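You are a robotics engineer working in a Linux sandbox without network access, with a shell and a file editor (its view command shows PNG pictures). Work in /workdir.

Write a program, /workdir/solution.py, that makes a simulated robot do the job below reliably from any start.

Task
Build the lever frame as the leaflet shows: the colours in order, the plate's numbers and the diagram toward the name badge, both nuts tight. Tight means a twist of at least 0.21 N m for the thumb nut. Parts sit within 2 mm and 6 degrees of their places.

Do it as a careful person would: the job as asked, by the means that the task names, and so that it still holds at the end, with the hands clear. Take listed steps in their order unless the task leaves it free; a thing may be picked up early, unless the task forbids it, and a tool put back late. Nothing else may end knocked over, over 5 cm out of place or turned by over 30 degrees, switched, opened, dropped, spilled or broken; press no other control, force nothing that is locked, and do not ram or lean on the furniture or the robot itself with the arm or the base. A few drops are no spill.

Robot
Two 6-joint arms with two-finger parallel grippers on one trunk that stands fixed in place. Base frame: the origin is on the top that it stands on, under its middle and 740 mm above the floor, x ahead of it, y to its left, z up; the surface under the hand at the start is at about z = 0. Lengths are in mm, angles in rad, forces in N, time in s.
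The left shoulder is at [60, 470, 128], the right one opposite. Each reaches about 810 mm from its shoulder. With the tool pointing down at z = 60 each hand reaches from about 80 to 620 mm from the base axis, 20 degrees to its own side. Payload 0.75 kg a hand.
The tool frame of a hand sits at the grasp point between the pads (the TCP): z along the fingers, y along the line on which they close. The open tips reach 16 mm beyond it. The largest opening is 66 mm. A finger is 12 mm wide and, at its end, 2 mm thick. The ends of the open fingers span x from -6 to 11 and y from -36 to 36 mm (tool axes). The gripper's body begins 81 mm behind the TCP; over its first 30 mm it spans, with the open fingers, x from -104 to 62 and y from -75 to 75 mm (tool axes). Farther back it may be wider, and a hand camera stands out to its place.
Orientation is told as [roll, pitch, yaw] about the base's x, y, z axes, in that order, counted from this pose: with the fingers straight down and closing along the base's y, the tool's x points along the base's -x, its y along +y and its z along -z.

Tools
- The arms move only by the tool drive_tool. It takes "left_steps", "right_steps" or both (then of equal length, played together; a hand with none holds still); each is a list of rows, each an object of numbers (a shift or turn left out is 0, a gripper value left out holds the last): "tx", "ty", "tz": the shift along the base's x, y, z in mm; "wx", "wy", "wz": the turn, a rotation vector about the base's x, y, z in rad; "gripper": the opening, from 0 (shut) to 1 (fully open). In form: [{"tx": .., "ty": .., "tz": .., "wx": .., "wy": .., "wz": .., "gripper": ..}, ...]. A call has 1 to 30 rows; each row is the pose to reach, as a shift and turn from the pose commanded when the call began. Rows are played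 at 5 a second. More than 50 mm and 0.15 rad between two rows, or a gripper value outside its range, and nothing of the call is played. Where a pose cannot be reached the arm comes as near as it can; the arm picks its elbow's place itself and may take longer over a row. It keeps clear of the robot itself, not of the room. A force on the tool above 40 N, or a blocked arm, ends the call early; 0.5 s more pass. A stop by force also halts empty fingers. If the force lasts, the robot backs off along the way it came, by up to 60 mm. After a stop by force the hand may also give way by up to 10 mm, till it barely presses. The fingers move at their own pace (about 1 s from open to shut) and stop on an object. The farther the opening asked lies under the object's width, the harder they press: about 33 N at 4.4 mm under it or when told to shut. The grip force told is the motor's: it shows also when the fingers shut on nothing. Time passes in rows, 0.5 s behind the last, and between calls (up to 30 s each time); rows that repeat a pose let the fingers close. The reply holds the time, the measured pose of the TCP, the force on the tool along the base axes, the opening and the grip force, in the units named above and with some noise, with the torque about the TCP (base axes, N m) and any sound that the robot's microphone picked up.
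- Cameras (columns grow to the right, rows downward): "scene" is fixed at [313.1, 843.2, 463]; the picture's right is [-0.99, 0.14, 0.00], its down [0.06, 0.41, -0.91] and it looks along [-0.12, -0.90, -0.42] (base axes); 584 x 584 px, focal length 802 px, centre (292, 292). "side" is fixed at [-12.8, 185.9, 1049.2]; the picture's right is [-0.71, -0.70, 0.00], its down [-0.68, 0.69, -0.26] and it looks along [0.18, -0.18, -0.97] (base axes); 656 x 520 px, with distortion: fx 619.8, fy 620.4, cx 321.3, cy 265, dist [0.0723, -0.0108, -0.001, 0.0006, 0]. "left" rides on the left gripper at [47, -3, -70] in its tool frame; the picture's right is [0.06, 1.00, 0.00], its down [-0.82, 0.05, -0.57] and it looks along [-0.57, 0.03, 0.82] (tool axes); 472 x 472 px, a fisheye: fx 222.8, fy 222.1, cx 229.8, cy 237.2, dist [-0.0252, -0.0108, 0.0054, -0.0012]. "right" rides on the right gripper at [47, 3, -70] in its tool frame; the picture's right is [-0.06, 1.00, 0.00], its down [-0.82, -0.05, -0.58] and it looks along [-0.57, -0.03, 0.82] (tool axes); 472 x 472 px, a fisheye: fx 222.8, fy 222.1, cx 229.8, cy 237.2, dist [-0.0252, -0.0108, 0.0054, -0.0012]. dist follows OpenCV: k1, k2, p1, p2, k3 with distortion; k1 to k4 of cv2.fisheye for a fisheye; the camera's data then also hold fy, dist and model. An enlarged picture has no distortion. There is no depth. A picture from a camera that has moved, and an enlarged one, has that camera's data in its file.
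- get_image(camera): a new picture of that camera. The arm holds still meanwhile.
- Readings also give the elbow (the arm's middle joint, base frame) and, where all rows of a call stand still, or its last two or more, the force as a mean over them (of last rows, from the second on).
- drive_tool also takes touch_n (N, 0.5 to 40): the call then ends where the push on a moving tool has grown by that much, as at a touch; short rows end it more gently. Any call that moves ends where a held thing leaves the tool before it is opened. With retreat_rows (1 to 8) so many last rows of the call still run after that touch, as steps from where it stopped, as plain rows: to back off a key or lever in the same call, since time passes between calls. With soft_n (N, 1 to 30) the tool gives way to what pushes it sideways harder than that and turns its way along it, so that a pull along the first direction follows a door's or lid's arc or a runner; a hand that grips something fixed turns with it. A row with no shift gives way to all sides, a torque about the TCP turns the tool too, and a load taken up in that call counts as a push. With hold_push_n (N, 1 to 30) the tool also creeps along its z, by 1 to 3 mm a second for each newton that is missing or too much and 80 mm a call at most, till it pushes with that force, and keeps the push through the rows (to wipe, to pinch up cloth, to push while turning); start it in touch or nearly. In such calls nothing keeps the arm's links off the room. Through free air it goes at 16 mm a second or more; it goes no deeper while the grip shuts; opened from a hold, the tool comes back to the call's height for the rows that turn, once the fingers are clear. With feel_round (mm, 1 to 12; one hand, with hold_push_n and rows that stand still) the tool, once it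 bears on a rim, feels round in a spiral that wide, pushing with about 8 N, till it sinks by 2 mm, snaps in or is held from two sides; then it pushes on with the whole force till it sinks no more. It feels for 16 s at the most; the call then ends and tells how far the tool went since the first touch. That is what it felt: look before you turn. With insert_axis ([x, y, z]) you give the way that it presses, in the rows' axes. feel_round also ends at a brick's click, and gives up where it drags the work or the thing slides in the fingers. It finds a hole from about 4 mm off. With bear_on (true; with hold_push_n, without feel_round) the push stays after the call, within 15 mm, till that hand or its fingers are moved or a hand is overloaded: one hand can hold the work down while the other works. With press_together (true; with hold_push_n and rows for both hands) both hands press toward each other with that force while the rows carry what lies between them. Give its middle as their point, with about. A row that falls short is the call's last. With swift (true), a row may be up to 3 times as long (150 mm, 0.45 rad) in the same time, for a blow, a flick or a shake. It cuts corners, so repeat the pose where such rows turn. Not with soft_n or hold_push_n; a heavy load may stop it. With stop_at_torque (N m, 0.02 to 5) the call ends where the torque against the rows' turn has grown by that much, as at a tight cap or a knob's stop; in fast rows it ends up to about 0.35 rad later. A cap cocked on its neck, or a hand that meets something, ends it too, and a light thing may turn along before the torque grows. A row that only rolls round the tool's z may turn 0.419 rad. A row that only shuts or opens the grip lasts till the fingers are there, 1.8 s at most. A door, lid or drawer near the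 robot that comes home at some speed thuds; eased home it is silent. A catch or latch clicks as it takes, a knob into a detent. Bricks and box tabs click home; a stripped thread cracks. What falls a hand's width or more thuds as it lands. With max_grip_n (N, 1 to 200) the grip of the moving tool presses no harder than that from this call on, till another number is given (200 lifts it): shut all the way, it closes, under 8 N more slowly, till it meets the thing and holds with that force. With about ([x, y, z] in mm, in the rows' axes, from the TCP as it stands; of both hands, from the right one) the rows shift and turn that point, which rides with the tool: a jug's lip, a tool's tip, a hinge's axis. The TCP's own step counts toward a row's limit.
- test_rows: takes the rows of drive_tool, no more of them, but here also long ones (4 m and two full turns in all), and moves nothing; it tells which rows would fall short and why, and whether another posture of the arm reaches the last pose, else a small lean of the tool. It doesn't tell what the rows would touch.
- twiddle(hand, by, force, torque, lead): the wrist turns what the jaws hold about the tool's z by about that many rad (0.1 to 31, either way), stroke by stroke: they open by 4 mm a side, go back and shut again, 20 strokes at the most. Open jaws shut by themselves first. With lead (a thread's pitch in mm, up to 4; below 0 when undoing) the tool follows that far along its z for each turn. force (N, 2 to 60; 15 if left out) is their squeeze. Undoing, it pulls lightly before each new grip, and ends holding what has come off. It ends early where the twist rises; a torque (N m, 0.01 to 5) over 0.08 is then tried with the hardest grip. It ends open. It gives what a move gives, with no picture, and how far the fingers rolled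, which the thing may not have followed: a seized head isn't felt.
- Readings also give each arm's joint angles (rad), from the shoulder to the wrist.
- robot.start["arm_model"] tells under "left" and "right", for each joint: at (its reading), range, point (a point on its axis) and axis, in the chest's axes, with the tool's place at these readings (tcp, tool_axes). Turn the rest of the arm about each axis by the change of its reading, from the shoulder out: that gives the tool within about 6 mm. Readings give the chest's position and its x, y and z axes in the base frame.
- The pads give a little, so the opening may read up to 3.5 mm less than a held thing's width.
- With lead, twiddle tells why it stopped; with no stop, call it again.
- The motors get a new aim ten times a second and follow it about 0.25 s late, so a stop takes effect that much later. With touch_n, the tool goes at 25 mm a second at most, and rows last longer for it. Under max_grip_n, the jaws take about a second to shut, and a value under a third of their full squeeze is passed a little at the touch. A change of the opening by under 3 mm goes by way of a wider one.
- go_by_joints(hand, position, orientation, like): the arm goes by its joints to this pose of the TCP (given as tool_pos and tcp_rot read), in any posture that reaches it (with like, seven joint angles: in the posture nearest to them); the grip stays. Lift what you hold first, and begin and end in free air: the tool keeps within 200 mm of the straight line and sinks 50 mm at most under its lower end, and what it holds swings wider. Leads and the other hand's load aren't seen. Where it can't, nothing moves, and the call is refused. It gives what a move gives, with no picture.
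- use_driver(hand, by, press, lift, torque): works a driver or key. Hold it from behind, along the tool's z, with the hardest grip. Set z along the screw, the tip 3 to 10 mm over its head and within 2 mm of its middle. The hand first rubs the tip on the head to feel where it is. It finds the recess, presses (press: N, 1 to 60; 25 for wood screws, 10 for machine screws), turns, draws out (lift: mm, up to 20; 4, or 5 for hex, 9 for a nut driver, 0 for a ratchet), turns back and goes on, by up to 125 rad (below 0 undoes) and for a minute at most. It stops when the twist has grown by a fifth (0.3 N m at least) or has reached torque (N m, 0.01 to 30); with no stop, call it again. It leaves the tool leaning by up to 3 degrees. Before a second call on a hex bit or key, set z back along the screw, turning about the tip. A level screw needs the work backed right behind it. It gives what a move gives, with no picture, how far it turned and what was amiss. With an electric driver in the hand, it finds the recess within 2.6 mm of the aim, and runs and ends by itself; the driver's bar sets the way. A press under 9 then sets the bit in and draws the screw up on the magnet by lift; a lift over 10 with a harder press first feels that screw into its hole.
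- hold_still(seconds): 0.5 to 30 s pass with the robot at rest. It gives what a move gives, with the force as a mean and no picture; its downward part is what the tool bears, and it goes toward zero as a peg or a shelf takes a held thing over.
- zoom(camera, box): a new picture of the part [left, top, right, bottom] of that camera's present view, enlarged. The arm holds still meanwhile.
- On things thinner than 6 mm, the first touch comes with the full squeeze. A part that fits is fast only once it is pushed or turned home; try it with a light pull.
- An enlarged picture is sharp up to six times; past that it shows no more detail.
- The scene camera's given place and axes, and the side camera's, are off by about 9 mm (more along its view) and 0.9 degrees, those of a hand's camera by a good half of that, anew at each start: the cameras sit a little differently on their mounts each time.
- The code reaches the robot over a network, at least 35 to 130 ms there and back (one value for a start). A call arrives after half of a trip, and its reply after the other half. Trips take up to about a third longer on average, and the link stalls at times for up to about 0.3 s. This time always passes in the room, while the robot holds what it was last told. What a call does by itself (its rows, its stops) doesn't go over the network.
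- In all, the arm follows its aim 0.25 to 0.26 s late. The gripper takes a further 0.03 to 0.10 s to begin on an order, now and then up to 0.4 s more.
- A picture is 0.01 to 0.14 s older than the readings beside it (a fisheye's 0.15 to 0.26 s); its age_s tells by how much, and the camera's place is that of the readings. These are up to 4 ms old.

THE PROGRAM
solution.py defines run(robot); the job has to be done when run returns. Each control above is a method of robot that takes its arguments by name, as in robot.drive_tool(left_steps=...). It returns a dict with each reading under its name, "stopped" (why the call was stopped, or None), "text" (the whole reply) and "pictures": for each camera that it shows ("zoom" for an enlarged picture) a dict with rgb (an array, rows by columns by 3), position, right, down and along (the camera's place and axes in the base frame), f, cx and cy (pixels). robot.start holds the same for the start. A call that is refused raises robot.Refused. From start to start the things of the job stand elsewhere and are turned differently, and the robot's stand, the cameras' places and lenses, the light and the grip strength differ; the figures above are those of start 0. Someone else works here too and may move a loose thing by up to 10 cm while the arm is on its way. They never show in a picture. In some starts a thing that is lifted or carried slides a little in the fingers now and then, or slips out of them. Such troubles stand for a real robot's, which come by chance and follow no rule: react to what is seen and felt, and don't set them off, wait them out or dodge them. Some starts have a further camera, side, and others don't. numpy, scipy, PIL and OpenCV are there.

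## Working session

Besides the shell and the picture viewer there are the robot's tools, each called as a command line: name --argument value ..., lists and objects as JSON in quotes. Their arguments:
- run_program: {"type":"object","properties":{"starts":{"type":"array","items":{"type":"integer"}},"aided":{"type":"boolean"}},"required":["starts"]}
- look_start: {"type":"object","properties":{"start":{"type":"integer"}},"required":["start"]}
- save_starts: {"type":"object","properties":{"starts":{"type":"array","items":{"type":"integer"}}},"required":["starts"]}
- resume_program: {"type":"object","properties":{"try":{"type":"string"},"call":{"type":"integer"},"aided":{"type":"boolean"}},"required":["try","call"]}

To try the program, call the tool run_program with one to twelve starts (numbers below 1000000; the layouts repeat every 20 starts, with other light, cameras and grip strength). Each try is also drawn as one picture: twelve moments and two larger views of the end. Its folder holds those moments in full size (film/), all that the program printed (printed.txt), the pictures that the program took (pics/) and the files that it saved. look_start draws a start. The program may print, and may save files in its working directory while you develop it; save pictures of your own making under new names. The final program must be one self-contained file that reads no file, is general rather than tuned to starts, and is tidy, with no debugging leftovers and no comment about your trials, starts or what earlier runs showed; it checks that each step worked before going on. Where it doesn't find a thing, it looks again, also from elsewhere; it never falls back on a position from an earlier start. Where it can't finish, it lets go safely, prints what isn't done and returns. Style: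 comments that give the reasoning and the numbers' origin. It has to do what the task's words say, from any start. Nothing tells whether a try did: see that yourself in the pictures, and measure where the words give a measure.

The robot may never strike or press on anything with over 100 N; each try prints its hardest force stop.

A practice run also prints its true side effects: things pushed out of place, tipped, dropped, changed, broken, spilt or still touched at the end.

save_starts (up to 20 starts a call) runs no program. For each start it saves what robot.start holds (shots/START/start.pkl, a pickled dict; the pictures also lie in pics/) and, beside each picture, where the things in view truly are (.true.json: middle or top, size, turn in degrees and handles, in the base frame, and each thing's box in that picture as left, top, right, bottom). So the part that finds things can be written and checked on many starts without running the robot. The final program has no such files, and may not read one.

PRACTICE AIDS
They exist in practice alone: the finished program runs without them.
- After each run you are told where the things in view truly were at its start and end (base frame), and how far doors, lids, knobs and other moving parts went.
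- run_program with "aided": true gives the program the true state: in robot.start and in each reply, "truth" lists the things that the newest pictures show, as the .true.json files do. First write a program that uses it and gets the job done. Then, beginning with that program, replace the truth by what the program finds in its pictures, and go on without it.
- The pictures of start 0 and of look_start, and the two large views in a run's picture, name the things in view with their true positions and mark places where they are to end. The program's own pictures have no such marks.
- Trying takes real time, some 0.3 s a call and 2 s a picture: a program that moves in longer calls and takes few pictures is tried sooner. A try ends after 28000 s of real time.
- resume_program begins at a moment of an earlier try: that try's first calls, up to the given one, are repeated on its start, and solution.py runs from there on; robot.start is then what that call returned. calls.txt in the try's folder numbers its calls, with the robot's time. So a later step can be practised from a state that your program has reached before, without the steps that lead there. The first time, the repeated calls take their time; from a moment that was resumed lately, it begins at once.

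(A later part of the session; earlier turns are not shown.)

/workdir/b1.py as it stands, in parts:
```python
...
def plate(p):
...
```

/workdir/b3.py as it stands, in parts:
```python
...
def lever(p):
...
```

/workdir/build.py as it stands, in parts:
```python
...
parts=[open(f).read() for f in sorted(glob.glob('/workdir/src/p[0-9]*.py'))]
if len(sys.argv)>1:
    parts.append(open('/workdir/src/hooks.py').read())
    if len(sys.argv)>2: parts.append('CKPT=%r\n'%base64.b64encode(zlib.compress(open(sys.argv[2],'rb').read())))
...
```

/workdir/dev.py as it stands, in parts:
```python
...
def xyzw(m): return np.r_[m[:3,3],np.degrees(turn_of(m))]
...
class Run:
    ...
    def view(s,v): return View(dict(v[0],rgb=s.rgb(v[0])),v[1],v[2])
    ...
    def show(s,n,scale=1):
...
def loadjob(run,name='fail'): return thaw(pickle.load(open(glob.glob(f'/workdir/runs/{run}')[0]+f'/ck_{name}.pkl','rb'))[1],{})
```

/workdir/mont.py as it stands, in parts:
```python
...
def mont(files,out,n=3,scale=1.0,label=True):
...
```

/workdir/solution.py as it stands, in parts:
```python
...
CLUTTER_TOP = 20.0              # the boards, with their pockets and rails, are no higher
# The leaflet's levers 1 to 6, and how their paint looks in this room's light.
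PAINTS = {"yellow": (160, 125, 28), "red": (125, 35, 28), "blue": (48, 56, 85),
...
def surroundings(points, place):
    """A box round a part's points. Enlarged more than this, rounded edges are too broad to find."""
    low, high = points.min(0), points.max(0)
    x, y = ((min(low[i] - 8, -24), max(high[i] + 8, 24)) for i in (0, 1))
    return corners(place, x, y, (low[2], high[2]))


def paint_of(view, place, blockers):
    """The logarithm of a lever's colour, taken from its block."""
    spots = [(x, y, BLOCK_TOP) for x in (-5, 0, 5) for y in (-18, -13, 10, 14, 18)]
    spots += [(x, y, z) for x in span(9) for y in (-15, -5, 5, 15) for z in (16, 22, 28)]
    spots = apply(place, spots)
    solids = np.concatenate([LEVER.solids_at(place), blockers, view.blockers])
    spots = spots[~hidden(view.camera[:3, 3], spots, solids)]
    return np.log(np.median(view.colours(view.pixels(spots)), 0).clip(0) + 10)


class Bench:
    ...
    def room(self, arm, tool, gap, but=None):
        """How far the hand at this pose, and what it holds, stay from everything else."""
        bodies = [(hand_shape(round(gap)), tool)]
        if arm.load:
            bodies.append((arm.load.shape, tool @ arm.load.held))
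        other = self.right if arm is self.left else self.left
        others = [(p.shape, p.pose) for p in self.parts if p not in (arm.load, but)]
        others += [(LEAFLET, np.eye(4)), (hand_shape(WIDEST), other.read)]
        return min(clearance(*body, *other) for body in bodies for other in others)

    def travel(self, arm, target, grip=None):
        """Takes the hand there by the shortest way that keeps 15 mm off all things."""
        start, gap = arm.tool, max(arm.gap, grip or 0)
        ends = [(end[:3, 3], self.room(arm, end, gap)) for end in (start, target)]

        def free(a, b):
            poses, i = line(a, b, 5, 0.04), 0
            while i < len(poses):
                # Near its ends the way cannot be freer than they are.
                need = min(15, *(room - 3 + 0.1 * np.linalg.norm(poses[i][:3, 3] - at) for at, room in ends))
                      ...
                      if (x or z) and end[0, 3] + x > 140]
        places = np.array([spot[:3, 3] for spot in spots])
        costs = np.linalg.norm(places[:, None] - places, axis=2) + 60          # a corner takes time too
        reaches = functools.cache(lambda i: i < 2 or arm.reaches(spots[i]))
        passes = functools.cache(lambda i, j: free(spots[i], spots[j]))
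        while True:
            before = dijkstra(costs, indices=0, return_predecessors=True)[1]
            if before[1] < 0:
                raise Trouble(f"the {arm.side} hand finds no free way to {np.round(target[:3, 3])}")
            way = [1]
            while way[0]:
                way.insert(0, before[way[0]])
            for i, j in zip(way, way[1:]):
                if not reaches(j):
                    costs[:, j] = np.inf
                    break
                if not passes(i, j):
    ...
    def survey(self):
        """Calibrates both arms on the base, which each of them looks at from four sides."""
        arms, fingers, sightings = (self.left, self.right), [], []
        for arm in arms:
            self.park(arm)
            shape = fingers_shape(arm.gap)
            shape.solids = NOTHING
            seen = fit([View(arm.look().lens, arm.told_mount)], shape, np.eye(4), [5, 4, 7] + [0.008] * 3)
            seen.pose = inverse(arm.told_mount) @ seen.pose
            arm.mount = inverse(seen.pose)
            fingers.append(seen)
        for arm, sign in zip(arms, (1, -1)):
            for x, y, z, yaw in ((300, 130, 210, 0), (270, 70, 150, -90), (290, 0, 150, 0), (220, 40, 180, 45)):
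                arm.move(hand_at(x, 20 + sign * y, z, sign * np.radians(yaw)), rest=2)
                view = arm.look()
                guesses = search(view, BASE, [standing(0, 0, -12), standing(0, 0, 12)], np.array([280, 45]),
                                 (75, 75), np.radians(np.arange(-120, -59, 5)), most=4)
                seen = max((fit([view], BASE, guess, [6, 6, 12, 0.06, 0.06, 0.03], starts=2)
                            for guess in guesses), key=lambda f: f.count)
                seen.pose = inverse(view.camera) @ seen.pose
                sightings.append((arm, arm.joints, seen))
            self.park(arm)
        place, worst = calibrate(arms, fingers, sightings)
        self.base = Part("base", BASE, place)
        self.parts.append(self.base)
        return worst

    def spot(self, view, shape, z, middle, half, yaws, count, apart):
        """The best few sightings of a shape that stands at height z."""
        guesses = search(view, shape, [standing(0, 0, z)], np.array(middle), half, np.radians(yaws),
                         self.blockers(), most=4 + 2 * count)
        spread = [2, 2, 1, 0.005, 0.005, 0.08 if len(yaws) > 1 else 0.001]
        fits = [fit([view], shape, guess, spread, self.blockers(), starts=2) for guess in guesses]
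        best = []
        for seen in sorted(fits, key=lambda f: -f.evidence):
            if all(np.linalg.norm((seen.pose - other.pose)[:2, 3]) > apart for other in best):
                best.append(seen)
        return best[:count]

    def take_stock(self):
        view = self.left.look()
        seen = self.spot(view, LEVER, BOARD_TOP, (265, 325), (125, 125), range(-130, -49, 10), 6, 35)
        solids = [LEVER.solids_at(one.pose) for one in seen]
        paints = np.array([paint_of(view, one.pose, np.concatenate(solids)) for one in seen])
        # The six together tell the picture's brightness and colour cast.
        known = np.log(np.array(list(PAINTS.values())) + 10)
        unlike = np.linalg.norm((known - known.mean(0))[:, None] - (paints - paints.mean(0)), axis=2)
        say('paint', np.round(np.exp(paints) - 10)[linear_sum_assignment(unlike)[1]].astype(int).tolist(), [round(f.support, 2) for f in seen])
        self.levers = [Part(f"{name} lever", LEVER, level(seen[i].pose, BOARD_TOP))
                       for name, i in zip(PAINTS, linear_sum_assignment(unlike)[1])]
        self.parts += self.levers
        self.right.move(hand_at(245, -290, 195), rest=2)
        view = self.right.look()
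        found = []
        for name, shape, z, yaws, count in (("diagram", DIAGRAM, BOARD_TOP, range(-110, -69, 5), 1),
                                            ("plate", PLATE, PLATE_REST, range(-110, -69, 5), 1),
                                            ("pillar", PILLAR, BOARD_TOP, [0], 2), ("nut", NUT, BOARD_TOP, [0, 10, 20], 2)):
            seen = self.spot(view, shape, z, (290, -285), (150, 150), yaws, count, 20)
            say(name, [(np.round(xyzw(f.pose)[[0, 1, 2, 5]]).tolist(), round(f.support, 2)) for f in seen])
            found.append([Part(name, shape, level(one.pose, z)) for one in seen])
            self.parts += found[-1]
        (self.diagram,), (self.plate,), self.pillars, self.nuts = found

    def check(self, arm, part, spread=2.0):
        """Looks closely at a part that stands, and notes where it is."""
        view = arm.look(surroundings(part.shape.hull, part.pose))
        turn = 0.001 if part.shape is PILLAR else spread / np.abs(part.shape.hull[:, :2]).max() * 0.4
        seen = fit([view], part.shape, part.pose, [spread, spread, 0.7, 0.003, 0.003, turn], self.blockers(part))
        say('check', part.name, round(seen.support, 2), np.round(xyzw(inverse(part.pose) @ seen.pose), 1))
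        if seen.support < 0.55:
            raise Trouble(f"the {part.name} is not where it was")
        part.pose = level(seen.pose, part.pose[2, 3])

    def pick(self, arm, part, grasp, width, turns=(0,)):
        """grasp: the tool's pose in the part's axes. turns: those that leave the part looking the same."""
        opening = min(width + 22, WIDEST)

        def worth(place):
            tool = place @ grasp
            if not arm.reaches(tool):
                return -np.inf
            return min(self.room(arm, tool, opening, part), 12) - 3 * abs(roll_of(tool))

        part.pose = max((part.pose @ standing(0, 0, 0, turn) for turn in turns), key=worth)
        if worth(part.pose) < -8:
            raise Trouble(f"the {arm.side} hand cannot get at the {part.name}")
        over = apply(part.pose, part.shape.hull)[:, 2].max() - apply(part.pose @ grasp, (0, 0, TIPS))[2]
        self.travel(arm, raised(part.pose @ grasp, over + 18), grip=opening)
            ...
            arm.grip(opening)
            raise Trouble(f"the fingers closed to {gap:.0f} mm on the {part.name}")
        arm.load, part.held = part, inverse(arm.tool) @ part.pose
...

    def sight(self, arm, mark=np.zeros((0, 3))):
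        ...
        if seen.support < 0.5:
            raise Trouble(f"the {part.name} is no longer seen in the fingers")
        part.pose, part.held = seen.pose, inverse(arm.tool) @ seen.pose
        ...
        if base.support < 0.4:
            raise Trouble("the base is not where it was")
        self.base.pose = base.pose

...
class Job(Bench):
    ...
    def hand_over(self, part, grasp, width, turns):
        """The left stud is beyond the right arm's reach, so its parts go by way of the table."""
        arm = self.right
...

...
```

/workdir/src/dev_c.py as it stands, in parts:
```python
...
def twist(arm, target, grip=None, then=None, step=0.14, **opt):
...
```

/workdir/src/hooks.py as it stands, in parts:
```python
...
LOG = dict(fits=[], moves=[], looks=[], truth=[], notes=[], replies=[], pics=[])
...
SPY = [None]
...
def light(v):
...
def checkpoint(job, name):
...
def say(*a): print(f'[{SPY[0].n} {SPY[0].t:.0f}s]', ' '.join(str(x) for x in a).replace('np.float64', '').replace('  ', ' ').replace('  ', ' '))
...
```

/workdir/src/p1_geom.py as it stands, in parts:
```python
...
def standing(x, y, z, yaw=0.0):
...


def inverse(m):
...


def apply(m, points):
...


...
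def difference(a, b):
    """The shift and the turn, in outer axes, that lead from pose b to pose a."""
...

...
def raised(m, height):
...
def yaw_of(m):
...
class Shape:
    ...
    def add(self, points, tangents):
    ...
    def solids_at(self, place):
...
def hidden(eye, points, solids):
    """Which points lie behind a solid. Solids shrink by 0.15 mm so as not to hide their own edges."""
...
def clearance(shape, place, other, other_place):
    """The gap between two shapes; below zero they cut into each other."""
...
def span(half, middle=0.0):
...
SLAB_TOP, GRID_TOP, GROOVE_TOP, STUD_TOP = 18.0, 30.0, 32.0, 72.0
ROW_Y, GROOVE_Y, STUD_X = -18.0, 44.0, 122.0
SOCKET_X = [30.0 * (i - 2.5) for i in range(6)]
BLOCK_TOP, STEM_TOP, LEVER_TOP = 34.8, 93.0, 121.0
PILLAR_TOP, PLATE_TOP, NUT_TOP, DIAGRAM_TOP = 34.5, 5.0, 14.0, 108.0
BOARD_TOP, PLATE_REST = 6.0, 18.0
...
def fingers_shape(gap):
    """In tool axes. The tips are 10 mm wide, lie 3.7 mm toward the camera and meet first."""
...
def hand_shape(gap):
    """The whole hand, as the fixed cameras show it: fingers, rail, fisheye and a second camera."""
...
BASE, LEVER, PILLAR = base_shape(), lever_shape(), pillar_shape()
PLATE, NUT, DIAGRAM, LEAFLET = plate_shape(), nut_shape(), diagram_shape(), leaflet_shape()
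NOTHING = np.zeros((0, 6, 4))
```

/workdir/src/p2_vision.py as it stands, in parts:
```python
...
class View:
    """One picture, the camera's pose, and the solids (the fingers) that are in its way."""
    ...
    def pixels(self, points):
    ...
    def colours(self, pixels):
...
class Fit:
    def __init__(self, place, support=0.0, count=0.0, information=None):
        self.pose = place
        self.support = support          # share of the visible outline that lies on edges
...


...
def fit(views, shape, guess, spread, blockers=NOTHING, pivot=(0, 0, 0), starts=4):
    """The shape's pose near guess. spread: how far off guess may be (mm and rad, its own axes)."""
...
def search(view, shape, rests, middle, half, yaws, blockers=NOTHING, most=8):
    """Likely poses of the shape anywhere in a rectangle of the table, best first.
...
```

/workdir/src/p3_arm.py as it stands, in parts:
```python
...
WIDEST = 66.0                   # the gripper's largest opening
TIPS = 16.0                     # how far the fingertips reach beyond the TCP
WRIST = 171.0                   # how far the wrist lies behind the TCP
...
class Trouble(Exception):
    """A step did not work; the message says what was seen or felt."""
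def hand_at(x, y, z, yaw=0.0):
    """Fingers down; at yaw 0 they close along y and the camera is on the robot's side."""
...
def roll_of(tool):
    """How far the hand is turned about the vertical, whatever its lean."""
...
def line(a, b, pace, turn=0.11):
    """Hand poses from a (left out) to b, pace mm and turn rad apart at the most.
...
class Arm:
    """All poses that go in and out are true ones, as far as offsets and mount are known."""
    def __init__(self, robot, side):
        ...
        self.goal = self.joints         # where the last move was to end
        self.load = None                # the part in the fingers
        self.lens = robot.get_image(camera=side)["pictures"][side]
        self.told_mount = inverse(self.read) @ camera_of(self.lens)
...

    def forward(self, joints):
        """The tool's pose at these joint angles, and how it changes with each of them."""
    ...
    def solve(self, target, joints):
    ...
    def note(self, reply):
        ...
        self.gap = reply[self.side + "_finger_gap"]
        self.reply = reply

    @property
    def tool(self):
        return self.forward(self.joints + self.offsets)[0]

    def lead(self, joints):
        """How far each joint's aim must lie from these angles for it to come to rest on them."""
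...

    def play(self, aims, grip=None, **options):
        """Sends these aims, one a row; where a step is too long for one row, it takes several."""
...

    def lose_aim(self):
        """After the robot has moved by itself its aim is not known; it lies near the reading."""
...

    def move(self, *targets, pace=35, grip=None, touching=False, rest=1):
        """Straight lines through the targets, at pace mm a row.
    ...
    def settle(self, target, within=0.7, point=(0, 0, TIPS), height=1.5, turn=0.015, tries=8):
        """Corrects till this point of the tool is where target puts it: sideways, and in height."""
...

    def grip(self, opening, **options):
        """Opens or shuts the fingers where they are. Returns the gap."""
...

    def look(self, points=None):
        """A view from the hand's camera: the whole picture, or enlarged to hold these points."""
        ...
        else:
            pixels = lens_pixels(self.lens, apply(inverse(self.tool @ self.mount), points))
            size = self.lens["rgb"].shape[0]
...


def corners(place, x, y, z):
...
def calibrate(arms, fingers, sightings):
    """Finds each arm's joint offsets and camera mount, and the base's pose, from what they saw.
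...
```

```bash
cd /workdir && cat > t22.py <<'E'
from dev import *
r=Run('023_start17')
for f in r.fits:
    if f['shape']=='NUT' and f['n']>261:
        print(f['n'],round(f['support'],2),xyzw(f['guess'])[[0,1,2,5]],xyzw(f['pose']), np.degrees(yaw_of(f['pose']))%30)
        if f['n']==263:
            for s in (0.05,0.1,0.2):
                g=fit([r.view(v) for v in f['views']],NUT,f['guess'],[2,2,.7,.003,.003,s],f['blockers']); print('  ',s,g.support,np.degrees(yaw_of(g.pose))%30)
for m in r.moves:
    if m['n']<278: print(m['n'],m['k'],np.round(m['off'][:3],1),np.round(np.degrees(m['off'][3:]),1),m['heading'],np.round(m['tool'][:3,3],1),round(np.degrees(roll_of(m['tool'])),1))
for n,name,k,o in r.replies:
    if 262<=n<=278: print(n,o['right_ft_force'],o['right_finger_gap'])
mont([r.show(n,1.3) for n in (263,277,280)],'v/a.png',3)
E
python3 t22.py
```

```text
263 0.86 [ 197.84 -329.08    6.      0.47] [ 198.25 -327.57    6.69   -0.13   -0.12   14.73] 14.725482000666139
   0.05 0.8511764877709426 14.564208443440457
   0.1 0.8251784584047863 15.121563697504284
   0.2 0.8185223378969371 15.088463968875441
278 0.82 [268.58 -43.92  99.33  95.3 ] [268.46 -43.17  96.25   2.28  -1.09  87.83] 27.82498382574296
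281 0.83 [269.75 -45.51  90.4   95.48] [269.7  -45.44  90.33   0.38  -0.2   95.77] 5.771751743774118
260 {'grip': None, 'rest': 2} [0.5 0.1 0.4] [-0.2 -0.2  0.1] [ 1. -1.  1.  1. -1.  1.] [ 245.5 -289.9  195.4] 0.1
262 {'grip': 51, 'rest': 2} [-4.9 -2.5  0.4] [-0.2  0.2  0.1] [ 1.  1.  1.  1. -1.  1.] [ 196.7 -331.5   54.1] 0.6
264 {'pace': 12} [-1.5 -2.3  1.3] [ 0.   0.3 -0.3] [-1.  1.  1.  1. -1. -1.] [ 200.4 -328.9   27.3] 14.5
265 {'pace': 10} [-2.3 -1.  -0.6] [-0.2  0.   0.1] [ 1.  1. -1.  1. -1. -1.] [ 199.7 -327.5   25.4] 14.7
266 {'pace': 10} [-0.4  0.9  0.3] [-0.1  0.1  0.2] [-1.  1. -1.  1. -1. -1.] [ 201.6 -325.7   26.9] 14.6
267 {'pace': 10} [-0.9 -0.6 -0.5] [0.  0.1 0.1] [-1.  1.  1.  1. -1. -1.] [ 201.1 -327.1   26.2] 14.5
268 {'pace': 10} [ 0.3 -0.9 -0.4] [-0.1  0.1  0.1] [-1.  1. -1.  1. -1. -1.] [ 202.3 -327.4   26.3] 14.5
269 {'pace': 10} [ 0.5 -0.7 -0.1] [-0.   0.  -0.2] [ 1.  1. -1.  1. -1. -1.] [ 202.5 -327.2   26.4] 14.5
270 {'pace': 10} [ 0.7 -0.5  0. ] [-0.   0.  -0.2] [ 1.  1. -1.  1. -1. -1.] [ 202.7 -327.    26.5] 14.5
271 {'pace': 10} [-0.2  0.7  0.5] [ 0.1 -0.1  0.3] [ 1.  1. -1.  1. -1. -1.] [ 201.8 -325.8   26.9] 15.0
272 {'pace': 10} [ 0.2  0.2 -0. ] [-0.  -0.1 -0.1] [-1.  1.  1.  1. -1. -1.] [ 202.2 -326.3   26.7] 14.8
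274 {'pace': 6, 'rest': 0} [-0.5 -1.1  0.4] [-0.1  0.   0.2] [-1. -1. -1.  1.  1. -1.] [ 201.7 -327.4   42.9] 14.8
275 {} [ 0.8  0.1 -1.1] [ 0.1 -0.   0.2] [ 1. -1. -1.  1.  1.  1.] [ 203.  -326.2   57.4] 14.8
276 {'grip': None, 'rest': 2} [-0.1  3.  -3.3] [ 0.4 -0.  -0.3] [ 1.  1. -1. -1.  1. -1.] [268.4 -38.5 119.5] 95.2
262 [0.2, 0.8, 0.5] 51.4
264 [0.7, 0.5, 1.4] 51.4
265 [-0.8, -2.1, 0.4] 51.4
266 [-1.3, -0.6, 0.1] 51.4
267 [1.1, 1.7, -0.4] 51.4
268 [-1.2, -1.8, -0.8] 51.4
269 [-2.3, -1.5, -1.0] 51.4
270 [-1.0, -1.3, -0.5] 51.4
271 [-1.2, -0.4, 0.0] 51.4
272 [0.1, 0.3, 0.7] 51.4
273 [0.0, 0.6, 4.4] 27.8
274 [0.5, 0.8, -3.7] 27.3
275 [0.4, -0.8, -3.4] 27.3
276 [-1.2, -3.3, -1.1] 26.9
```

View /workdir/v/a.png

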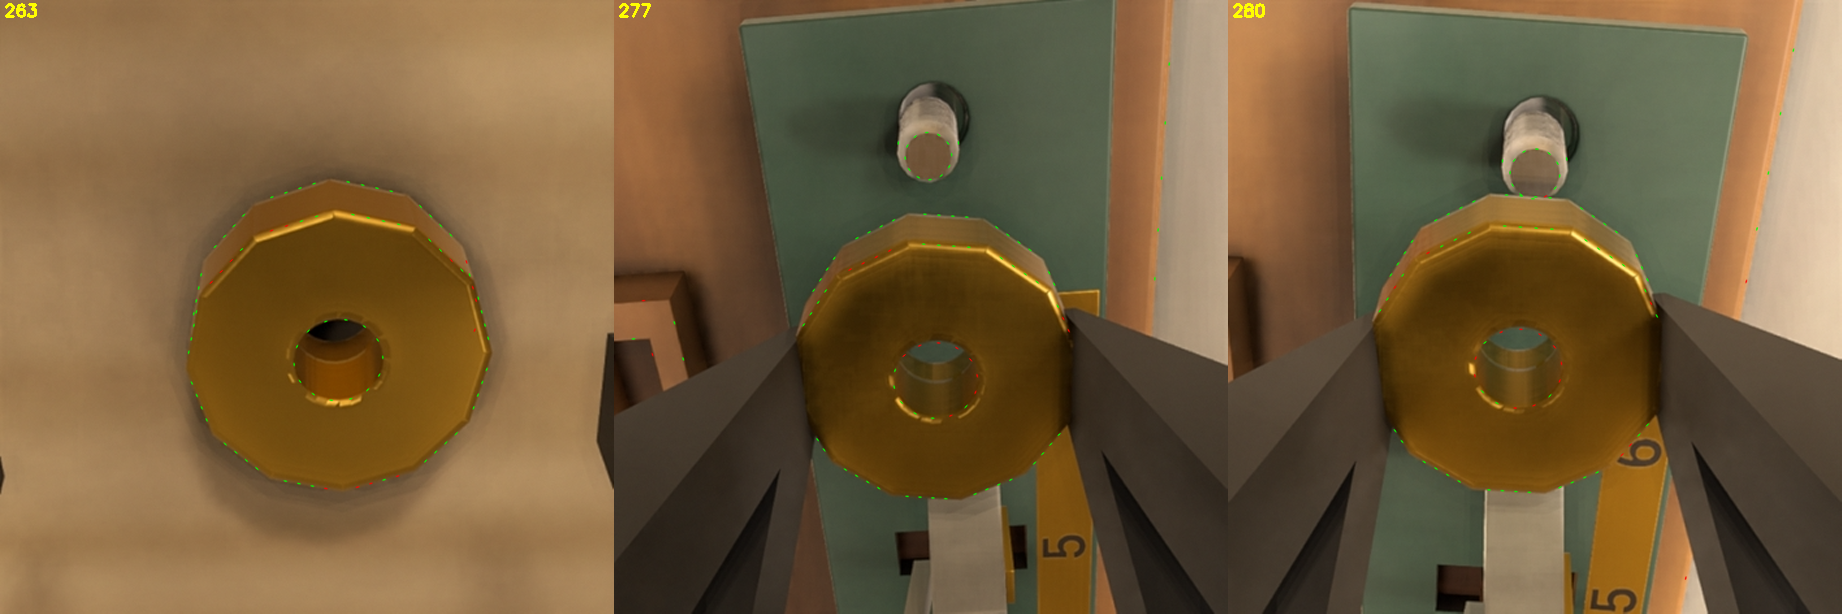

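```bash
cd /workdir
cp -r src src_old1 && python3 - <<'E'
p='src/p3_arm.py'; s=open(p).read()
s=s.replace('''    @property
    def tool(self):''','''    @property
    def pose(self):''').replace('self.tool','self.pose')
s=s.replace('''        self.load = None                # the part in the fingers
''','')
s=s.replace('''        self.reply = reply
''','''        self.torque = reply[self.side + "_ft_torque"][2]       # about the vertical
''')
a=s.index('    def play('); b=s.index('    def lose_aim')
s=s[:a]+'''    def play(self, aims, grip=None, squeeze=200):
        """Sets the fingers' opening, then sends the aims; a step too long for one row takes several."""
        path = [self.aim]
        for aim in aims:
            path += line(path[-1], aim, 48, 0.14)
        path = path[grip is None:]              # a first row that stands still waits for the fingers
        while path:
            some, path, options = path[:30], path[30:], {}
            rows = [dict(zip(("tx", "ty", "tz", "wx", "wy", "wz"), difference(aim, self.aim).tolist()))
                    for aim in some]
            if grip is not None:
                rows[0]["gripper"], options["max_grip_n"] = min(grip / WIDEST, 1.0), squeeze
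            reply = self.robot.drive_tool(**{self.side + "_steps": rows}, **options)
            self.note(reply)
            self.aim, grip = some[-1], None
            behind = difference(self.aim, self.read)
            if reply["stopped"] or np.linalg.norm(behind[:3]) > 45 or np.linalg.norm(behind[3:]) > 0.25:
                self.lose_aim()
                raise Trouble(f"the {self.side} arm: {reply['stopped'] or 'it fell short'}")

'''+s[b:]
a=s.index('    def grip('); b=s.index('    def look(')
s=s[:a]+'''    def twist(self, target, grip=None, squeeze=200):
        """Turns the hand on the spot, with no lead for friction: gripping again and again shakes
        the joints loose, and they would creep by all of the lead."""
        self.heading, aims = np.zeros(6), []
        for step in line(self.forward(self.goal + self.offsets)[0], target, 5, 0.135):
            self.goal = self.solve(step, self.goal + self.offsets) - self.offsets
            aims.append(self.forward(self.goal + self.lead(self.goal))[0])
        self.play(aims, grip, squeeze)

    def grip(self, opening):
        """Opens or shuts the fingers where they are."""
        self.play([self.aim], opening)

'''+s[b:]
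open(p,'w').write(s)
p='src/hooks.py'; s=open(p).read()
s=s.replace('self.tool','self.pose')
open(p,'w').write(s)
E
cat > src/p4_job.py <<'E'

# ----------------------------------------------------------------------------------------------
# The bench: where the things are, and how to get a hand or a part from one place to another
# ----------------------------------------------------------------------------------------------

QUARTER = np.pi / 2
PAD_X = 3.7                     # the middle of the fingertips, in tool axes
ROUND = np.arange(12) * np.pi / 6
# The leaflet's levers 1 to 6, and how their paint looks in this room's light.
PAINTS = {"yellow": (160, 125, 28), "red": (125, 35, 28), "blue": (48, 56, 85),
          "black": (42, 39, 35), "brown": (85, 54, 34), "white": (180, 170, 155)}
# For each shape: the tool's pose in its axes, its width there, and the turns that leave it the same.
GRASPS = {
    LEVER: (hand_at(0, PAD_X - 2, 97, QUARTER), 6, [0]),
    PILLAR: (hand_at(PAD_X, 0, PILLAR_TOP + 3), 18, ROUND),
    # Off its middle, so that the camera comes down beyond the last lever.
    PLATE: (hand_at(55, 0, TIPS - 2, np.pi), 50, [0]),
    NUT: (hand_at(PAD_X, 0, TIPS + 2.5), 29, ROUND),
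    # It hangs from its middle; the hand leans, or the wrist would not reach as far as the groove.
    DIAGRAM: (pose((10, 0, DIAGRAM_TOP - 4), (0, 0.45, 0)) @ hand_at(0, 0, 0, np.pi), 5, [0])}


class Part:
    def __init__(self, name, shape, place):
        self.name, self.shape = name, shape
        self.carrier, self.local = None, place      # the hand or base it goes with, and its pose there

    @property
    def pose(self):
        return self.carrier.pose @ self.local if self.carrier else self.local

    @pose.setter
    def pose(self, place):
        self.local = inverse(self.carrier.pose) @ place if self.carrier else place

    def goes_with(self, carrier):
        place, self.carrier = self.pose, carrier
        self.pose = place


def level(place, z):
    return standing(place[0, 3], place[1, 3], z, yaw_of(place))


def surroundings(points, place):
    """A box round a part's points. Enlarged more than this, rounded edges are too broad to find."""
    low, high = points.min(0), points.max(0)
    x, y = ((min(low[i] - 8, -24), max(high[i] + 8, 24)) for i in (0, 1))
    return corners(place, x, y, (low[2], high[2]))


def yaw_spread(shape, spread):
    """How far a shape may be turned if its ends are off by spread. A pillar shows no turn at all."""
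    return {PILLAR: 0.001, NUT: 0.12}.get(shape, 0.4 * spread / np.abs(shape.hull[:, :2]).max())


def paint_of(view, place, blockers):
    """The logarithm of a lever's colour, taken from its block."""
    spots = [(x, y, BLOCK_TOP) for x in (-5, 0, 5) for y in (-18, -13, 10, 14, 18)]
    spots += [(x, y, z) for x in span(9) for y in (-15, -5, 5, 15) for z in (16, 22, 28)]
    spots = apply(place, spots)
    solids = np.concatenate([LEVER.solids_at(place), blockers, view.blockers])
    spots = spots[~hidden(view.camera[:3, 3], spots, solids)]
    return np.log(np.median(view.colours(view.pixels(spots)), 0).clip(0) + 10)


class Bench:
    def __init__(self, robot):
        self.robot = robot
        self.left, self.right = Arm(robot, "left"), Arm(robot, "right")
        self.base = None
        self.parts = []

    def other(self, arm):
        return self.right if arm is self.left else self.left

    def load(self, arm):
        return next((part for part in self.parts if part.carrier is arm), None)

    def blockers(self, *but):
        solids = [part.shape.solids_at(part.pose) for part in self.parts if part not in but]
        return np.concatenate([NOTHING] + solids)

    def room(self, arm, tool, gap, but=None):
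        """How far the hand at this pose, and what it holds, stay from everything else."""
        load = self.load(arm)
        bodies = [(hand_shape(round(gap)), tool)] + ([(load.shape, tool @ load.local)] if load else [])
        others = [(p.shape, p.pose) for p in self.parts if p not in (load, but)]
        others += [(LEAFLET, np.eye(4)), (hand_shape(WIDEST), self.other(arm).read)]
        return min(clearance(*body, *other) for body in bodies for other in others)

    def travel(self, arm, target, grip=None):
        """Takes the hand there by the shortest way that keeps 15 mm off all things."""
        start, gap = arm.pose, max(arm.gap, grip or 0)
        ends = [(end[:3, 3], self.room(arm, end, gap)) for end in (start, target)]

        def free(a, b):
            poses, i = line(a, b, 5, 0.04), 0
            while i < len(poses):
                # Near its ends the way cannot be freer than they are.
                need = min(15, *(room - 3 + 0.1 * np.linalg.norm(poses[i][:3, 3] - at) for at, room in ends))
                spare = self.room(arm, poses[i], gap) - need
                if spare < 0:
                    return False
                i += 1 + int(spare / 10)
            return True

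        # Ways lead over things, or along the free strip between the work and the robot.
        aside = 130 if arm is self.left else -130
        spots = [start, target]
        for end in (start, target):
            heights = [0] + [z - end[2, 3] for z in range(80, 290, 34) if z > end[2, 3] + 10]
            spots += [pose((x, y, z)) @ end for x, y in ((0, 0), (-80, 0), (-80, aside), (0, aside)) for z in heights
                      if (x or y or z) and end[0, 3] + x > 140]
        places = np.array([spot[:3, 3] for spot in spots])
        costs = np.linalg.norm(places[:, None] - places, axis=2) + 60          # a corner takes time too
        reaches = functools.cache(lambda i: i < 2 or arm.reaches(spots[i]))
        passes = functools.cache(lambda i, j: free(spots[i], spots[j]))
        while True:
            before = dijkstra(costs, indices=0, return_predecessors=True)[1]
            if before[1] < 0:
                raise Trouble(f"the {arm.side} hand finds no free way to {np.round(target[:3, 3])}")
            way = [1]
            while way[0]:
                way.insert(0, before[way[0]])
            for i, j in zip(way, way[1:]):
                if not reaches(j):
                    costs[:, j] = np.inf
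                    break
                if not passes(i, j):
                    costs[i, j] = np.inf
                    break
            else:
                return arm.move(*[spots[i] for i in way[1:]], grip=grip, rest=2)

    def park(self, arm):
        place = hand_at(290, 310 if arm is self.left else -300, 225)
        if np.linalg.norm(difference(place, arm.pose)) > 40:
            self.travel(arm, place)

    def survey(self):
        """Calibrates both arms on the base, which each of them looks at from four sides."""
        arms, fingers, sightings = (self.left, self.right), [], []
        for arm in arms:
            self.park(arm)
            shape = fingers_shape(arm.gap)
            shape.solids = NOTHING
            seen = fit([View(arm.look().lens, arm.told_mount)], shape, np.eye(4), [5, 4, 7] + [0.008] * 3)
            seen.pose = inverse(arm.told_mount) @ seen.pose
            arm.mount = inverse(seen.pose)
            fingers.append(seen)
        for arm, sign in zip(arms, (1, -1)):
            for x, y, z, yaw in ((300, 130, 210, 0), (270, 70, 150, -90), (290, 0, 150, 0), (220, 40, 180, 45)):
                arm.move(hand_at(x, 20 + sign * y, z, sign * np.radians(yaw)), rest=2)
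                view = arm.look()
                guesses = search(view, BASE, [standing(0, 0, -12), standing(0, 0, 12)], np.array([280, 45]),
                                 (75, 75), np.radians(np.arange(-120, -59, 5)), most=4)
                seen = max((fit([view], BASE, guess, [6, 6, 12, 0.06, 0.06, 0.03], starts=2)
                            for guess in guesses), key=lambda f: f.count)
                seen.pose = inverse(view.camera) @ seen.pose
                sightings.append((arm, arm.joints, seen))
            self.park(arm)
        place, worst = calibrate(arms, fingers, sightings)
        self.base = Part("base", BASE, place)
        self.parts.append(self.base)
        say('survey', round(worst, 1), [round(float(f.support), 2) for f in fingers + [s[2] for s in sightings]], np.round(xyzw(place), 1))

    def spot(self, view, shape, z, middle, half, yaws, count, apart):
        """The best few sightings of a shape that stands at height z."""
        guesses = search(view, shape, [standing(0, 0, z)], np.array(middle), half, np.radians(yaws),
                         self.blockers(), most=4 + 2 * count)
        spread = [2, 2, 1, 0.005, 0.005, 0.08 if len(yaws) > 1 else 0.001]
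        fits = [fit([view], shape, guess, spread, self.blockers(), starts=2) for guess in guesses]
        best = []
        for seen in sorted(fits, key=lambda f: -f.evidence):
            if all(np.linalg.norm((seen.pose - other.pose)[:2, 3]) > apart for other in best):
                best.append(seen)
        return best[:count]

    def take_stock(self):
        view = self.left.look()
        seen = self.spot(view, LEVER, BOARD_TOP, (265, 325), (125, 125), range(-130, -49, 10), 6, 35)
        solids = [LEVER.solids_at(one.pose) for one in seen]
        paints = np.array([paint_of(view, one.pose, np.concatenate(solids)) for one in seen])
        # The six together tell the picture's brightness and colour cast.
        known = np.log(np.array(list(PAINTS.values())) + 10)
        unlike = np.linalg.norm((known - known.mean(0))[:, None] - (paints - paints.mean(0)), axis=2)
        say('paint', np.round(np.exp(paints) - 10)[linear_sum_assignment(unlike)[1]].astype(int).tolist(), [round(float(f.support), 2) for f in seen])
        self.levers = [Part(f"{name} lever", LEVER, level(seen[i].pose, BOARD_TOP))
                       for name, i in zip(PAINTS, linear_sum_assignment(unlike)[1])]
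        self.parts += self.levers
        self.right.move(hand_at(245, -290, 195), rest=2)
        view = self.right.look()
        found = []
        for name, shape, z, yaws, count in (("diagram", DIAGRAM, BOARD_TOP, range(-110, -69, 5), 1),
                                            ("plate", PLATE, PLATE_REST, range(-110, -69, 5), 1),
                                            ("pillar", PILLAR, BOARD_TOP, [0], 2), ("nut", NUT, BOARD_TOP, [0, 10, 20], 2)):
            seen = self.spot(view, shape, z, (290, -285), (150, 150), yaws, count, 20)
            say(name, [(np.round(xyzw(f.pose)[[0, 1, 2, 5]]).tolist(), round(float(f.support), 2)) for f in seen])
            found.append([Part(name, shape, level(one.pose, z)) for one in seen])
            self.parts += found[-1]
        (self.diagram,), (self.plate,), self.pillars, self.nuts = found

    def check(self, arm, part, spread=2.0):
        """Looks closely at a part that stands, and notes where it is."""
        view = arm.look(surroundings(part.shape.hull, part.pose))
        seen = fit([view], part.shape, part.pose, [spread, spread, 0.7, 0.003, 0.003, yaw_spread(part.shape, spread)],
                   self.blockers(part))
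        say('check', part.name, round(seen.support, 2), np.round(xyzw(inverse(part.pose) @ seen.pose), 1))
        if seen.support < 0.55:
            raise Trouble(f"the {part.name} is not where it was")
        part.pose = level(seen.pose, part.pose[2, 3])

    def grasp_for(self, arm, part):
        """The best pose of the tool in the part's axes, or None if this hand cannot get at it."""
        grasp, width, turns = GRASPS[part.shape]
        best, most = None, -np.inf
        for turn in turns:
            tool = part.pose @ standing(0, 0, 0, turn) @ grasp
            room = self.room(arm, tool, min(width + 22, WIDEST), part) if arm.reaches(tool) else -np.inf
            worth = min(room, 12) - 3 * abs(roll_of(tool))
            if room > -3 and worth > most:
                best, most = standing(0, 0, 0, turn) @ grasp, worth
        return best

    def pick(self, arm, part):
        self.park(self.other(arm))
        grasp, width = self.grasp_for(arm, part), GRASPS[part.shape][1]
        if grasp is None:
            raise Trouble(f"the {arm.side} hand cannot get at the {part.name}")
        opening = min(width + 22, WIDEST)
        over = apply(part.pose, part.shape.hull)[:, 2].max() - apply(part.pose @ grasp, (0, 0, TIPS))[2]
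        self.travel(arm, raised(part.pose @ grasp, over + 18), grip=opening)
        self.check(arm, part)
        arm.move(raised(part.pose @ grasp, over), part.pose @ grasp, pace=12)
        arm.settle(part.pose @ grasp, 0.9)
        arm.grip(0)
        say('gap', arm.gap, np.round(xyzw(inverse(part.pose @ grasp) @ arm.pose), 1))
        if not width - 3.5 < arm.gap < width + 2:
            gap = arm.gap
            arm.grip(opening)
            raise Trouble(f"the fingers closed to {gap:.0f} mm on the {part.name}")
        part.goes_with(arm)
        # The fingers draw the part into their middle.
        part.local[1, 3] -= apply(part.local, apply(grasp, (0, 0, TIPS)))[1]
        here = arm.pose
        arm.move(raised(here, 16), pace=6, rest=0)
        arm.move(raised(here, 32))

    def hold(self, arm):
        """The tool's pose in the axes of the part that it holds."""
        part = self.load(arm)
        grasp = inverse(part.local)
        if len(GRASPS[part.shape][2]) > 1:      # however a round part is turned, the hand is not
            grasp = standing(0, 0, 0, roll_of(GRASPS[part.shape][0]) - roll_of(grasp)) @ grasp
        return grasp

    def set_down(self, arm):
        """Stands the held part on the table, where both hands reach it."""
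        part = self.load(arm)
        spot = standing(165, 15, 0, QUARTER) @ self.hold(arm)
        self.travel(arm, raised(spot, 35))
        self.sight(arm)
        spot = standing(165, 15, 0, QUARTER) @ self.hold(arm)
        arm.move(raised(spot, 5), pace=12)
        arm.settle(raised(spot, 5), 2, tries=2)
        arm.move(raised(spot, -1.5), touching=True, pace=2)
        self.let_go(arm, 16, 40)
        part.pose = level(part.pose, 0)

    def fetch(self, arm, part):
        """The left stud is beyond the right arm's reach, so its parts go by way of the table."""
        other = self.other(arm)
        if part.carrier is not arm:
            if part.carrier is not other and self.grasp_for(arm, part) is None:
                self.pick(other, part)
            if part.carrier is other:
                self.set_down(other)
            self.pick(arm, part)

    def locate_base(self, views, near):
        """Notes where the base is; the fit is to be best near this point."""
        base = fit(views, BASE, level(self.base.pose, 0), [1.5, 1.5, 1, 0.003, 0.003, 0.006],
                   self.blockers(self.base), pivot=apply(inverse(self.base.pose), near) * [1, 1, 0])
        say('   base', round(base.support, 2), np.round(xyzw(inverse(self.base.pose) @ base.pose), 1))
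        if base.support < 0.4:
            raise Trouble("the base is not where it was")
        self.base.pose = base.pose

    def sight(self, arm, mark=None):
        """Tells how the held part sits in the fingers, and where the base is if mark is a point of it."""
        part = self.load(arm)
        points = surroundings(part.shape.hull[part.shape.hull[:, 2] < 40], part.pose)
        if mark is not None:
            points = np.vstack([points, corners(self.base.pose @ pose(mark), *[span(8)] * 3)])
        close = arm.look(points)
        # The part can slide on the pads and swing about the line between them, but hardly otherwise.
        across = np.abs(part.local[1, :3]) > 0.7
        spread = np.r_[np.where(across, 0.4, 1.0), np.where(across, 0.03, 0.007)]
        if len(GRASPS[part.shape][2]) > 1:
            spread[5] = yaw_spread(part.shape, 1)
        pads = apply(inverse(part.local), (PAD_X, 0, TIPS - 3))
        seen = fit([close], part.shape, part.pose, spread, self.blockers(part), pads)
        say('sight', part.name, round(seen.support, 2), np.round(xyzw(inverse(part.pose) @ seen.pose), 1), arm.gap)
        if seen.support < 0.5:
            raise Trouble(f"the {part.name} is no longer seen in the fingers")
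        part.pose = seen.pose
        if mark is not None:
            self.locate_base([close, arm.look()], part.pose[:3, 3])

    def let_go(self, arm, wider, rise):
        part = self.load(arm)
        part.goes_with(None)
        arm.grip(arm.gap + wider)
        if rise:
            arm.move(raised(arm.pose, rise), pace=12)

    def confirm(self, arm, part, seat, within):
        """Looks whether a part that was let go sits at seat on the base. Returns how much higher it is."""
        close = arm.look(surroundings(part.shape.hull, self.base.pose @ seat))
        self.locate_base([close, arm.look()], part.pose[:3, 3])
        size = np.abs(part.shape.hull[:, :2]).max(0)
        spread = [0.5, 0.5, 2, *np.minimum(1 / size[::-1], 0.02), yaw_spread(part.shape, 0.5)]
        seen = fit([close], part.shape, self.base.pose @ seat, spread, self.blockers(part))
        foot = part.shape.hull * [1, 1, 0]
        off = apply(inverse(self.base.pose @ seat) @ seen.pose, foot)[:, 2].max()
        say('CONFIRM', part.name, round(seen.support, 2), np.round(xyzw(inverse(self.base.pose @ seat) @ seen.pose), 1), round(off, 1))
        if seen.support < 0.5 or off > within:
            raise Trouble(f"the {part.name} does not sit in its place")
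        part.goes_with(self.base)
        part.local = seat
        return (inverse(self.base.pose @ seat) @ seen.pose)[2, 3]
E
cat > src/p5_steps.py <<'E'

# ----------------------------------------------------------------------------------------------
# The leaflet's steps
# ----------------------------------------------------------------------------------------------

PLATE_Z = SLAB_TOP + PILLAR_TOP
NUT_Z = PLATE_Z + PLATE_TOP
THREAD_START = 65.0             # a nut slides this far down its stud before the thread takes it
STROKE = np.pi / 6              # either way; any farther and the fingers meet the end lever
TIGHT = 0.31                    # N m: half as much again as asked, and short of the fingers' slip


class Job(Bench):
    def off_seat(self, part, seat):
        return difference(inverse(self.base.pose @ seat) @ part.pose, np.eye(4))

    def dip_in(self, arm, part, seat, corner, mouth, lean):
        """Sockets and groove have under 0.5 mm of play and no chamfer, and the arm is good to 1 mm.
        So the part leans, dips its lowest corner in, slides it into the mouth's corner, and stands up."""
        inward, depth = -np.sign(corner), mouth[2]

        def at(x, y, z, share):
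            dipped = pose(np.add(mouth, [x * inward[0], y * inward[1], z]), share * np.radians(lean))
            return self.base.pose @ seat @ dipped @ pose(np.negative(corner)) @ self.hold(arm)

        mark = apply(seat, mouth)
        self.travel(arm, at(12 if part.shape is LEVER else 2, 0, 24, 0.5))
        for _ in range(4):
            arm.move(at(2, 2, 9, 1), pace=10)
            self.sight(arm, mark)
            arm.move(at(2, 2, 3, 1), pace=5)
            arm.settle(at(2, 2, 3, 1), 0.8, apply(part.local, corner))
            arm.move(at(2, 2, -2.5, 1), at(-2, -2, -5, 1), at(-1.5, -1.5, -9, 0.5 if part.shape is LEVER else 0.9), at(-0.5, -0.5, -depth - 0.5, 0),
                     touching=True, pace=1.5)
            self.sight(arm, mark)
            say('SEAT', part.name, np.round(xyzw(inverse(self.base.pose @ seat) @ part.pose), 1))
            if self.off_seat(part, seat)[2] < 5:
                self.let_go(arm, 9, 50)
                return self.confirm(arm, part, seat, 4)
            arm.move(at(0, 0, 6, 0), touching=True, pace=5)
        raise Trouble(f"the {part.name} does not go in")

    def set_lever(self, lever, x):
        self.fetch(self.left, lever)
        self.dip_in(self.left, lever, standing(x, ROW_Y, SLAB_TOP), (-9, -22, 0),
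                    (-9.3, -22.3, GRID_TOP - SLAB_TOP), (3, -4.5, 0))

    def set_diagram(self, diagram):
        self.fetch(self.right, diagram)
        self.dip_in(self.right, diagram, standing(0, GROOVE_Y, SLAB_TOP), (80, 6, 0),
                    (80.4, 6.4, GROOVE_TOP - SLAB_TOP), (-6, 3, 0))

    def stud(self, side):
        """The hand that works at a stud, and the stud's axes: its camera goes on the outer side."""
        return (self.right if side > 0 else self.left), standing(side * STUD_X, ROW_Y, 0, np.pi * (side > 0))

    def slip_on(self, part, side, down_to):
        """Lowers a pillar or a nut over the stud, whose top is chamfered by 1 mm."""
        arm, stud = self.stud(side)

        def at(z, x=0):
            return self.base.pose @ stud @ pose((x, 0, z)) @ self.hold(arm)

        mark = apply(stud, (0, 0, STUD_TOP))
        self.fetch(arm, part)
        self.travel(arm, at(STUD_TOP + 32, 12))
        for _ in range(4):
            arm.move(at(STUD_TOP + 20, 12), pace=10)        # from here the camera sees the stud's top
            self.sight(arm, mark)
            arm.move(at(STUD_TOP + 3), pace=5)
            arm.settle(at(STUD_TOP + 3), 0.5, part.local[:3, 3])
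            say('over', np.round(xyzw(inverse(self.base.pose @ stud) @ part.pose), 1))
            arm.move(at(STUD_TOP - 8), touching=True, pace=1.5)
            self.sight(arm)
            say('ON', np.round(xyzw(inverse(self.base.pose @ stud) @ part.pose), 1))
            if self.off_seat(part, stud)[2] < STUD_TOP - 3.5:
                if down_to < STUD_TOP - 8:
                    arm.move(at(down_to - 1), touching=True, pace=4)
                    say('DOWN', np.round(xyzw(inverse(self.base.pose @ stud) @ part.pose), 1))
                return
            arm.move(at(STUD_TOP + 6), touching=True, pace=5)
        raise Trouble(f"the {part.name} does not go on its stud")

    def set_pillar(self, pillar, side):
        arm, stud = self.stud(side)
        self.slip_on(pillar, side, SLAB_TOP)
        self.let_go(arm, 12, 45)
        self.confirm(arm, pillar, raised(stud, SLAB_TOP), 4)

    def set_plate(self, plate):
        arm, seat = self.right, standing(0, ROW_Y, 0)
        mark, top = (STUD_X, ROW_Y, STUD_TOP), SLAB_TOP + LEVER_TOP

        def at(z, y=0):
            return self.base.pose @ seat @ pose((0, y, z)) @ self.hold(arm)

        def off():
            return np.round(xyzw(inverse(self.base.pose @ seat) @ plate.pose), 1)

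        self.fetch(arm, plate)
        self.travel(arm, at(top + 22, 2))
        self.sight(arm, mark)
        arm.move(at(top + 9, 2), pace=10)
        self.sight(arm, mark)
        arm.settle(at(top + 6, 2), 0.6, plate.local[:3, 3], turn=0.006)
        say('over', off())
        arm.move(at(top - 12, 2), touching=True, pace=2)
        self.sight(arm, mark)
        say('PLATE', off())
        arm.move(at(top - 35, 1), at(STUD_TOP + 8), touching=True, pace=4)
        self.sight(arm, mark)
        say('PLATE', off())
        arm.settle(at(STUD_TOP + 4), 0.5, plate.local[:3, 3], turn=0.005)
        say('over', off())
        arm.move(at(STUD_TOP - 8), touching=True, pace=1.5)
        self.sight(arm, mark)
        say('PLATE', off())
        arm.move(at(PLATE_Z - 1), touching=True, pace=2)
        self.sight(arm, mark)
        say('PLATE', off())
        self.let_go(arm, 12, 95)
        self.confirm(arm, plate, raised(seat, PLATE_Z), 3)

    def set_nut(self, nut, side):
        arm, stud = self.stud(side)
        self.slip_on(nut, side, THREAD_START)
        self.let_go(arm, 11, 0)
        self.confirm(arm, nut, raised(stud, THREAD_START), 4)

    def tighten(self, nut, side):
        """Runs the nut down with a light grip, which slips when it is home, and then tightens it."""
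        arm, stud = self.stud(side)

        def at(turn, z):
            return self.base.pose @ stud @ standing(0, 0, z, turn) @ hand_at(PAD_X - 0.5, 0, TIPS)

        def grip_anew(height):
            arm.move(at(STROKE, height), pace=5, grip=39)
            arm.settle(at(STROKE, height), 0.7)

        z, idle, home = nut.local[2, 3], [], False
        for _ in range(8):
            tips = aim = max(z, NUT_Z + 4)
            grip_anew(tips)
            if home:
                for turn in np.arange(STROKE, -STROKE, -0.05):
                    before = arm.torque
                    arm.twist(at(turn, tips), grip=0 if turn == STROKE else None)
                    say('   t', round(np.degrees(turn)), arm.torque, arm.gap, np.round(xyzw(inverse(at(turn, tips)) @ arm.pose), 1))
                    if (before + arm.torque) / 2 - np.median(idle) > TIGHT:
                        arm.grip(39)
                        arm.move(raised(at(0, tips), 25), pace=10)
                        return self.confirm(arm, nut, raised(stud, NUT_Z), 2.5)
                home = False
            else:
                for _ in range(10):
                    arm.twist(at(-STROKE, aim), grip=0, squeeze=12)
                    say('   s', arm.torque, arm.gap, np.round(xyzw(inverse(at(-STROKE, tips)) @ arm.pose), 1))
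                    if arm.gap < 24:
                        raise Trouble("the nut is not between the fingers")
                    idle.append(arm.torque)
                    home = arm.torque > np.median(idle) + 0.08
                    if home:
                        break
                    aim += 0.4 * difference(at(-STROKE, tips), arm.pose)[2]
                    arm.twist(at(STROKE, aim), grip=39)
            arm.twist(at(0, aim), grip=39)
            z += self.confirm(arm, nut, raised(stud, z), 4)
            say('nut z', round(z, 1))
        raise Trouble("the nut does not get tight")
E
cat > src/dev_a.py <<'E'
def T(): return {t['name'] + str(i): t for i, t in enumerate(LOG['truth'][-1][1])} if LOG['truth'] else {}
def cheat(job, part, why):
    "development only: after a trouble, take the part's true place"
    say('TROUBLE', why)
    for arm in (job.left, job.right):
        load = job.load(arm)
        if load and arm.gap < 1.5: load.goes_with(None); say('LOST', load.name)
        if np.linalg.norm(arm.pose[:2, 3] - (290, 310 if arm is job.left else -300)) > 40 or arm.pose[2, 3] < 200:
            arm.move(raised(arm.pose, 40), pace=12); arm.look()
    SPY[0].get_image(camera='scene')
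    if 'side' in SPY[0].start['pictures']: SPY[0].get_image(camera='side')
    seen = {}
    for n, tr in LOG['truth'][-4:]:
        for t in tr: seen[(t['name'], *np.round(t['centre'], -1))] = t
    word = part.name.split()[0]
    mine = [t for t in seen.values() if word in t['name'] or 'base' in t['name']]
    say('TRUTH', [(t['name'], t['centre'], t['yaw'], t['tilt']) for t in mine], 'thought', np.round(xyzw(part.pose)))
    checkpoint(job, 'trouble%d' % SPY[0].n)
    if part.carrier in (job.left, job.right): return
    half = part.shape.hull[:, 2].max() / 2
    others = [p.pose[:2, 3] for p in job.parts if p is not part and p.shape is part.shape]
    mine = [t for t in mine if 'base' not in t['name'] and all(np.linalg.norm(o - t['centre'][:2]) > 12 for o in others)]
    if not mine or mine[0]['tilt'] > 4: raise SystemExit
    t = mine[0]; part.goes_with(None); part.pose = standing(*t['centre'][:2], t['centre'][2] - half, np.radians(t['yaw']))
def experiment(robot):
    job = Job(robot); job.survey(); job.take_stock()
    job.left.move(pose((230, 50, 220), (0, -.5, 0)) @ hand_at(0, 0, 0), rest=2); job.left.look(); job.left.look(corners(np.eye(4), (430, 560), (-120, 220), (80, 240)))
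    job.pillars.sort(key=lambda p: -p.pose[1, 3]); job.nuts.sort(key=lambda p: -p.pose[1, 3])
    steps = [(job.set_lever, l, x) for l, x in zip(job.levers, SOCKET_X)] + [(job.set_pillar, p, s) for p, s in zip(job.pillars, (-1, 1))] + [(job.set_plate, job.plate)]
    for nut, s in zip(job.nuts, (-1, 1)): steps += [(job.set_nut, nut, s), (job.tighten, nut, s)]
    steps += [(job.set_diagram, job.diagram)]
    for k, (step, *a) in enumerate(steps):
        say('STEP', k, step.__name__)
        for _ in range(3):
            try: step(*a); break
            except Trouble as t:
                try: cheat(job, a[0], t)
                except SystemExit: return
        else: return
        if k in (5, 7, 8, 12): checkpoint(job, 'step%d' % k)
    job.park(job.right); say('DONE')
E
python3 build.py a && cat > t23.py <<'E'
from dev import *
job=loadjob('018_start17','plate'); a=job.right
g=GRASPS[DIAGRAM][0]; print(g)
for b in [(300,68,-75),(300,68,-99),(261,29,-90),(280,68,-75)]:
    B=standing(b[0],b[1],0,np.radians(b[2]))
    for z in (18,41,56):
        T=B@standing(0,GROOVE_Y,z)@pose(turn=np.radians([-6,3,0]))@g; print(b,z,a.reaches(T),round(np.linalg.norm(apply(T,(0,0,-WRIST))-a.points[1])), round(min(clearance(hand_shape(14),T,LEVER,B@standing(x,ROW_Y,SLAB_TOP)) for x in SOCKET_X)))
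print(a.reaches(standing(375,-287,6,-np.pi/2)@g), clearance(hand_shape(27),g,DIAGRAM,np.eye(4)))
E
python3 t23.py
```

```text
1465 lines
[[  0.9   -0.    -0.43  10.  ]
 [ -0.    -1.     0.     0.  ]
 [ -0.43   0.    -0.9  104.  ]
 [  0.     0.     0.     1.  ]]
(300, 68, -75) 18 True 587 26
(300, 68, -75) 41 True 593 34
(300, 68, -75) 56 False 597 32
(300, 68, -99) 18 True 540 26
(300, 68, -99) 41 True 547 34
(300, 68, -99) 56 True 551 32
(261, 29, -90) 18 True 505 26
(261, 29, -90) 41 True 512 34
(261, 29, -90) 56 True 517 32
(280, 68, -75) 18 True 576 26
(280, 68, -75) 41 True 582 34
(280, 68, -75) 56 True 586 32
True 10.45
```

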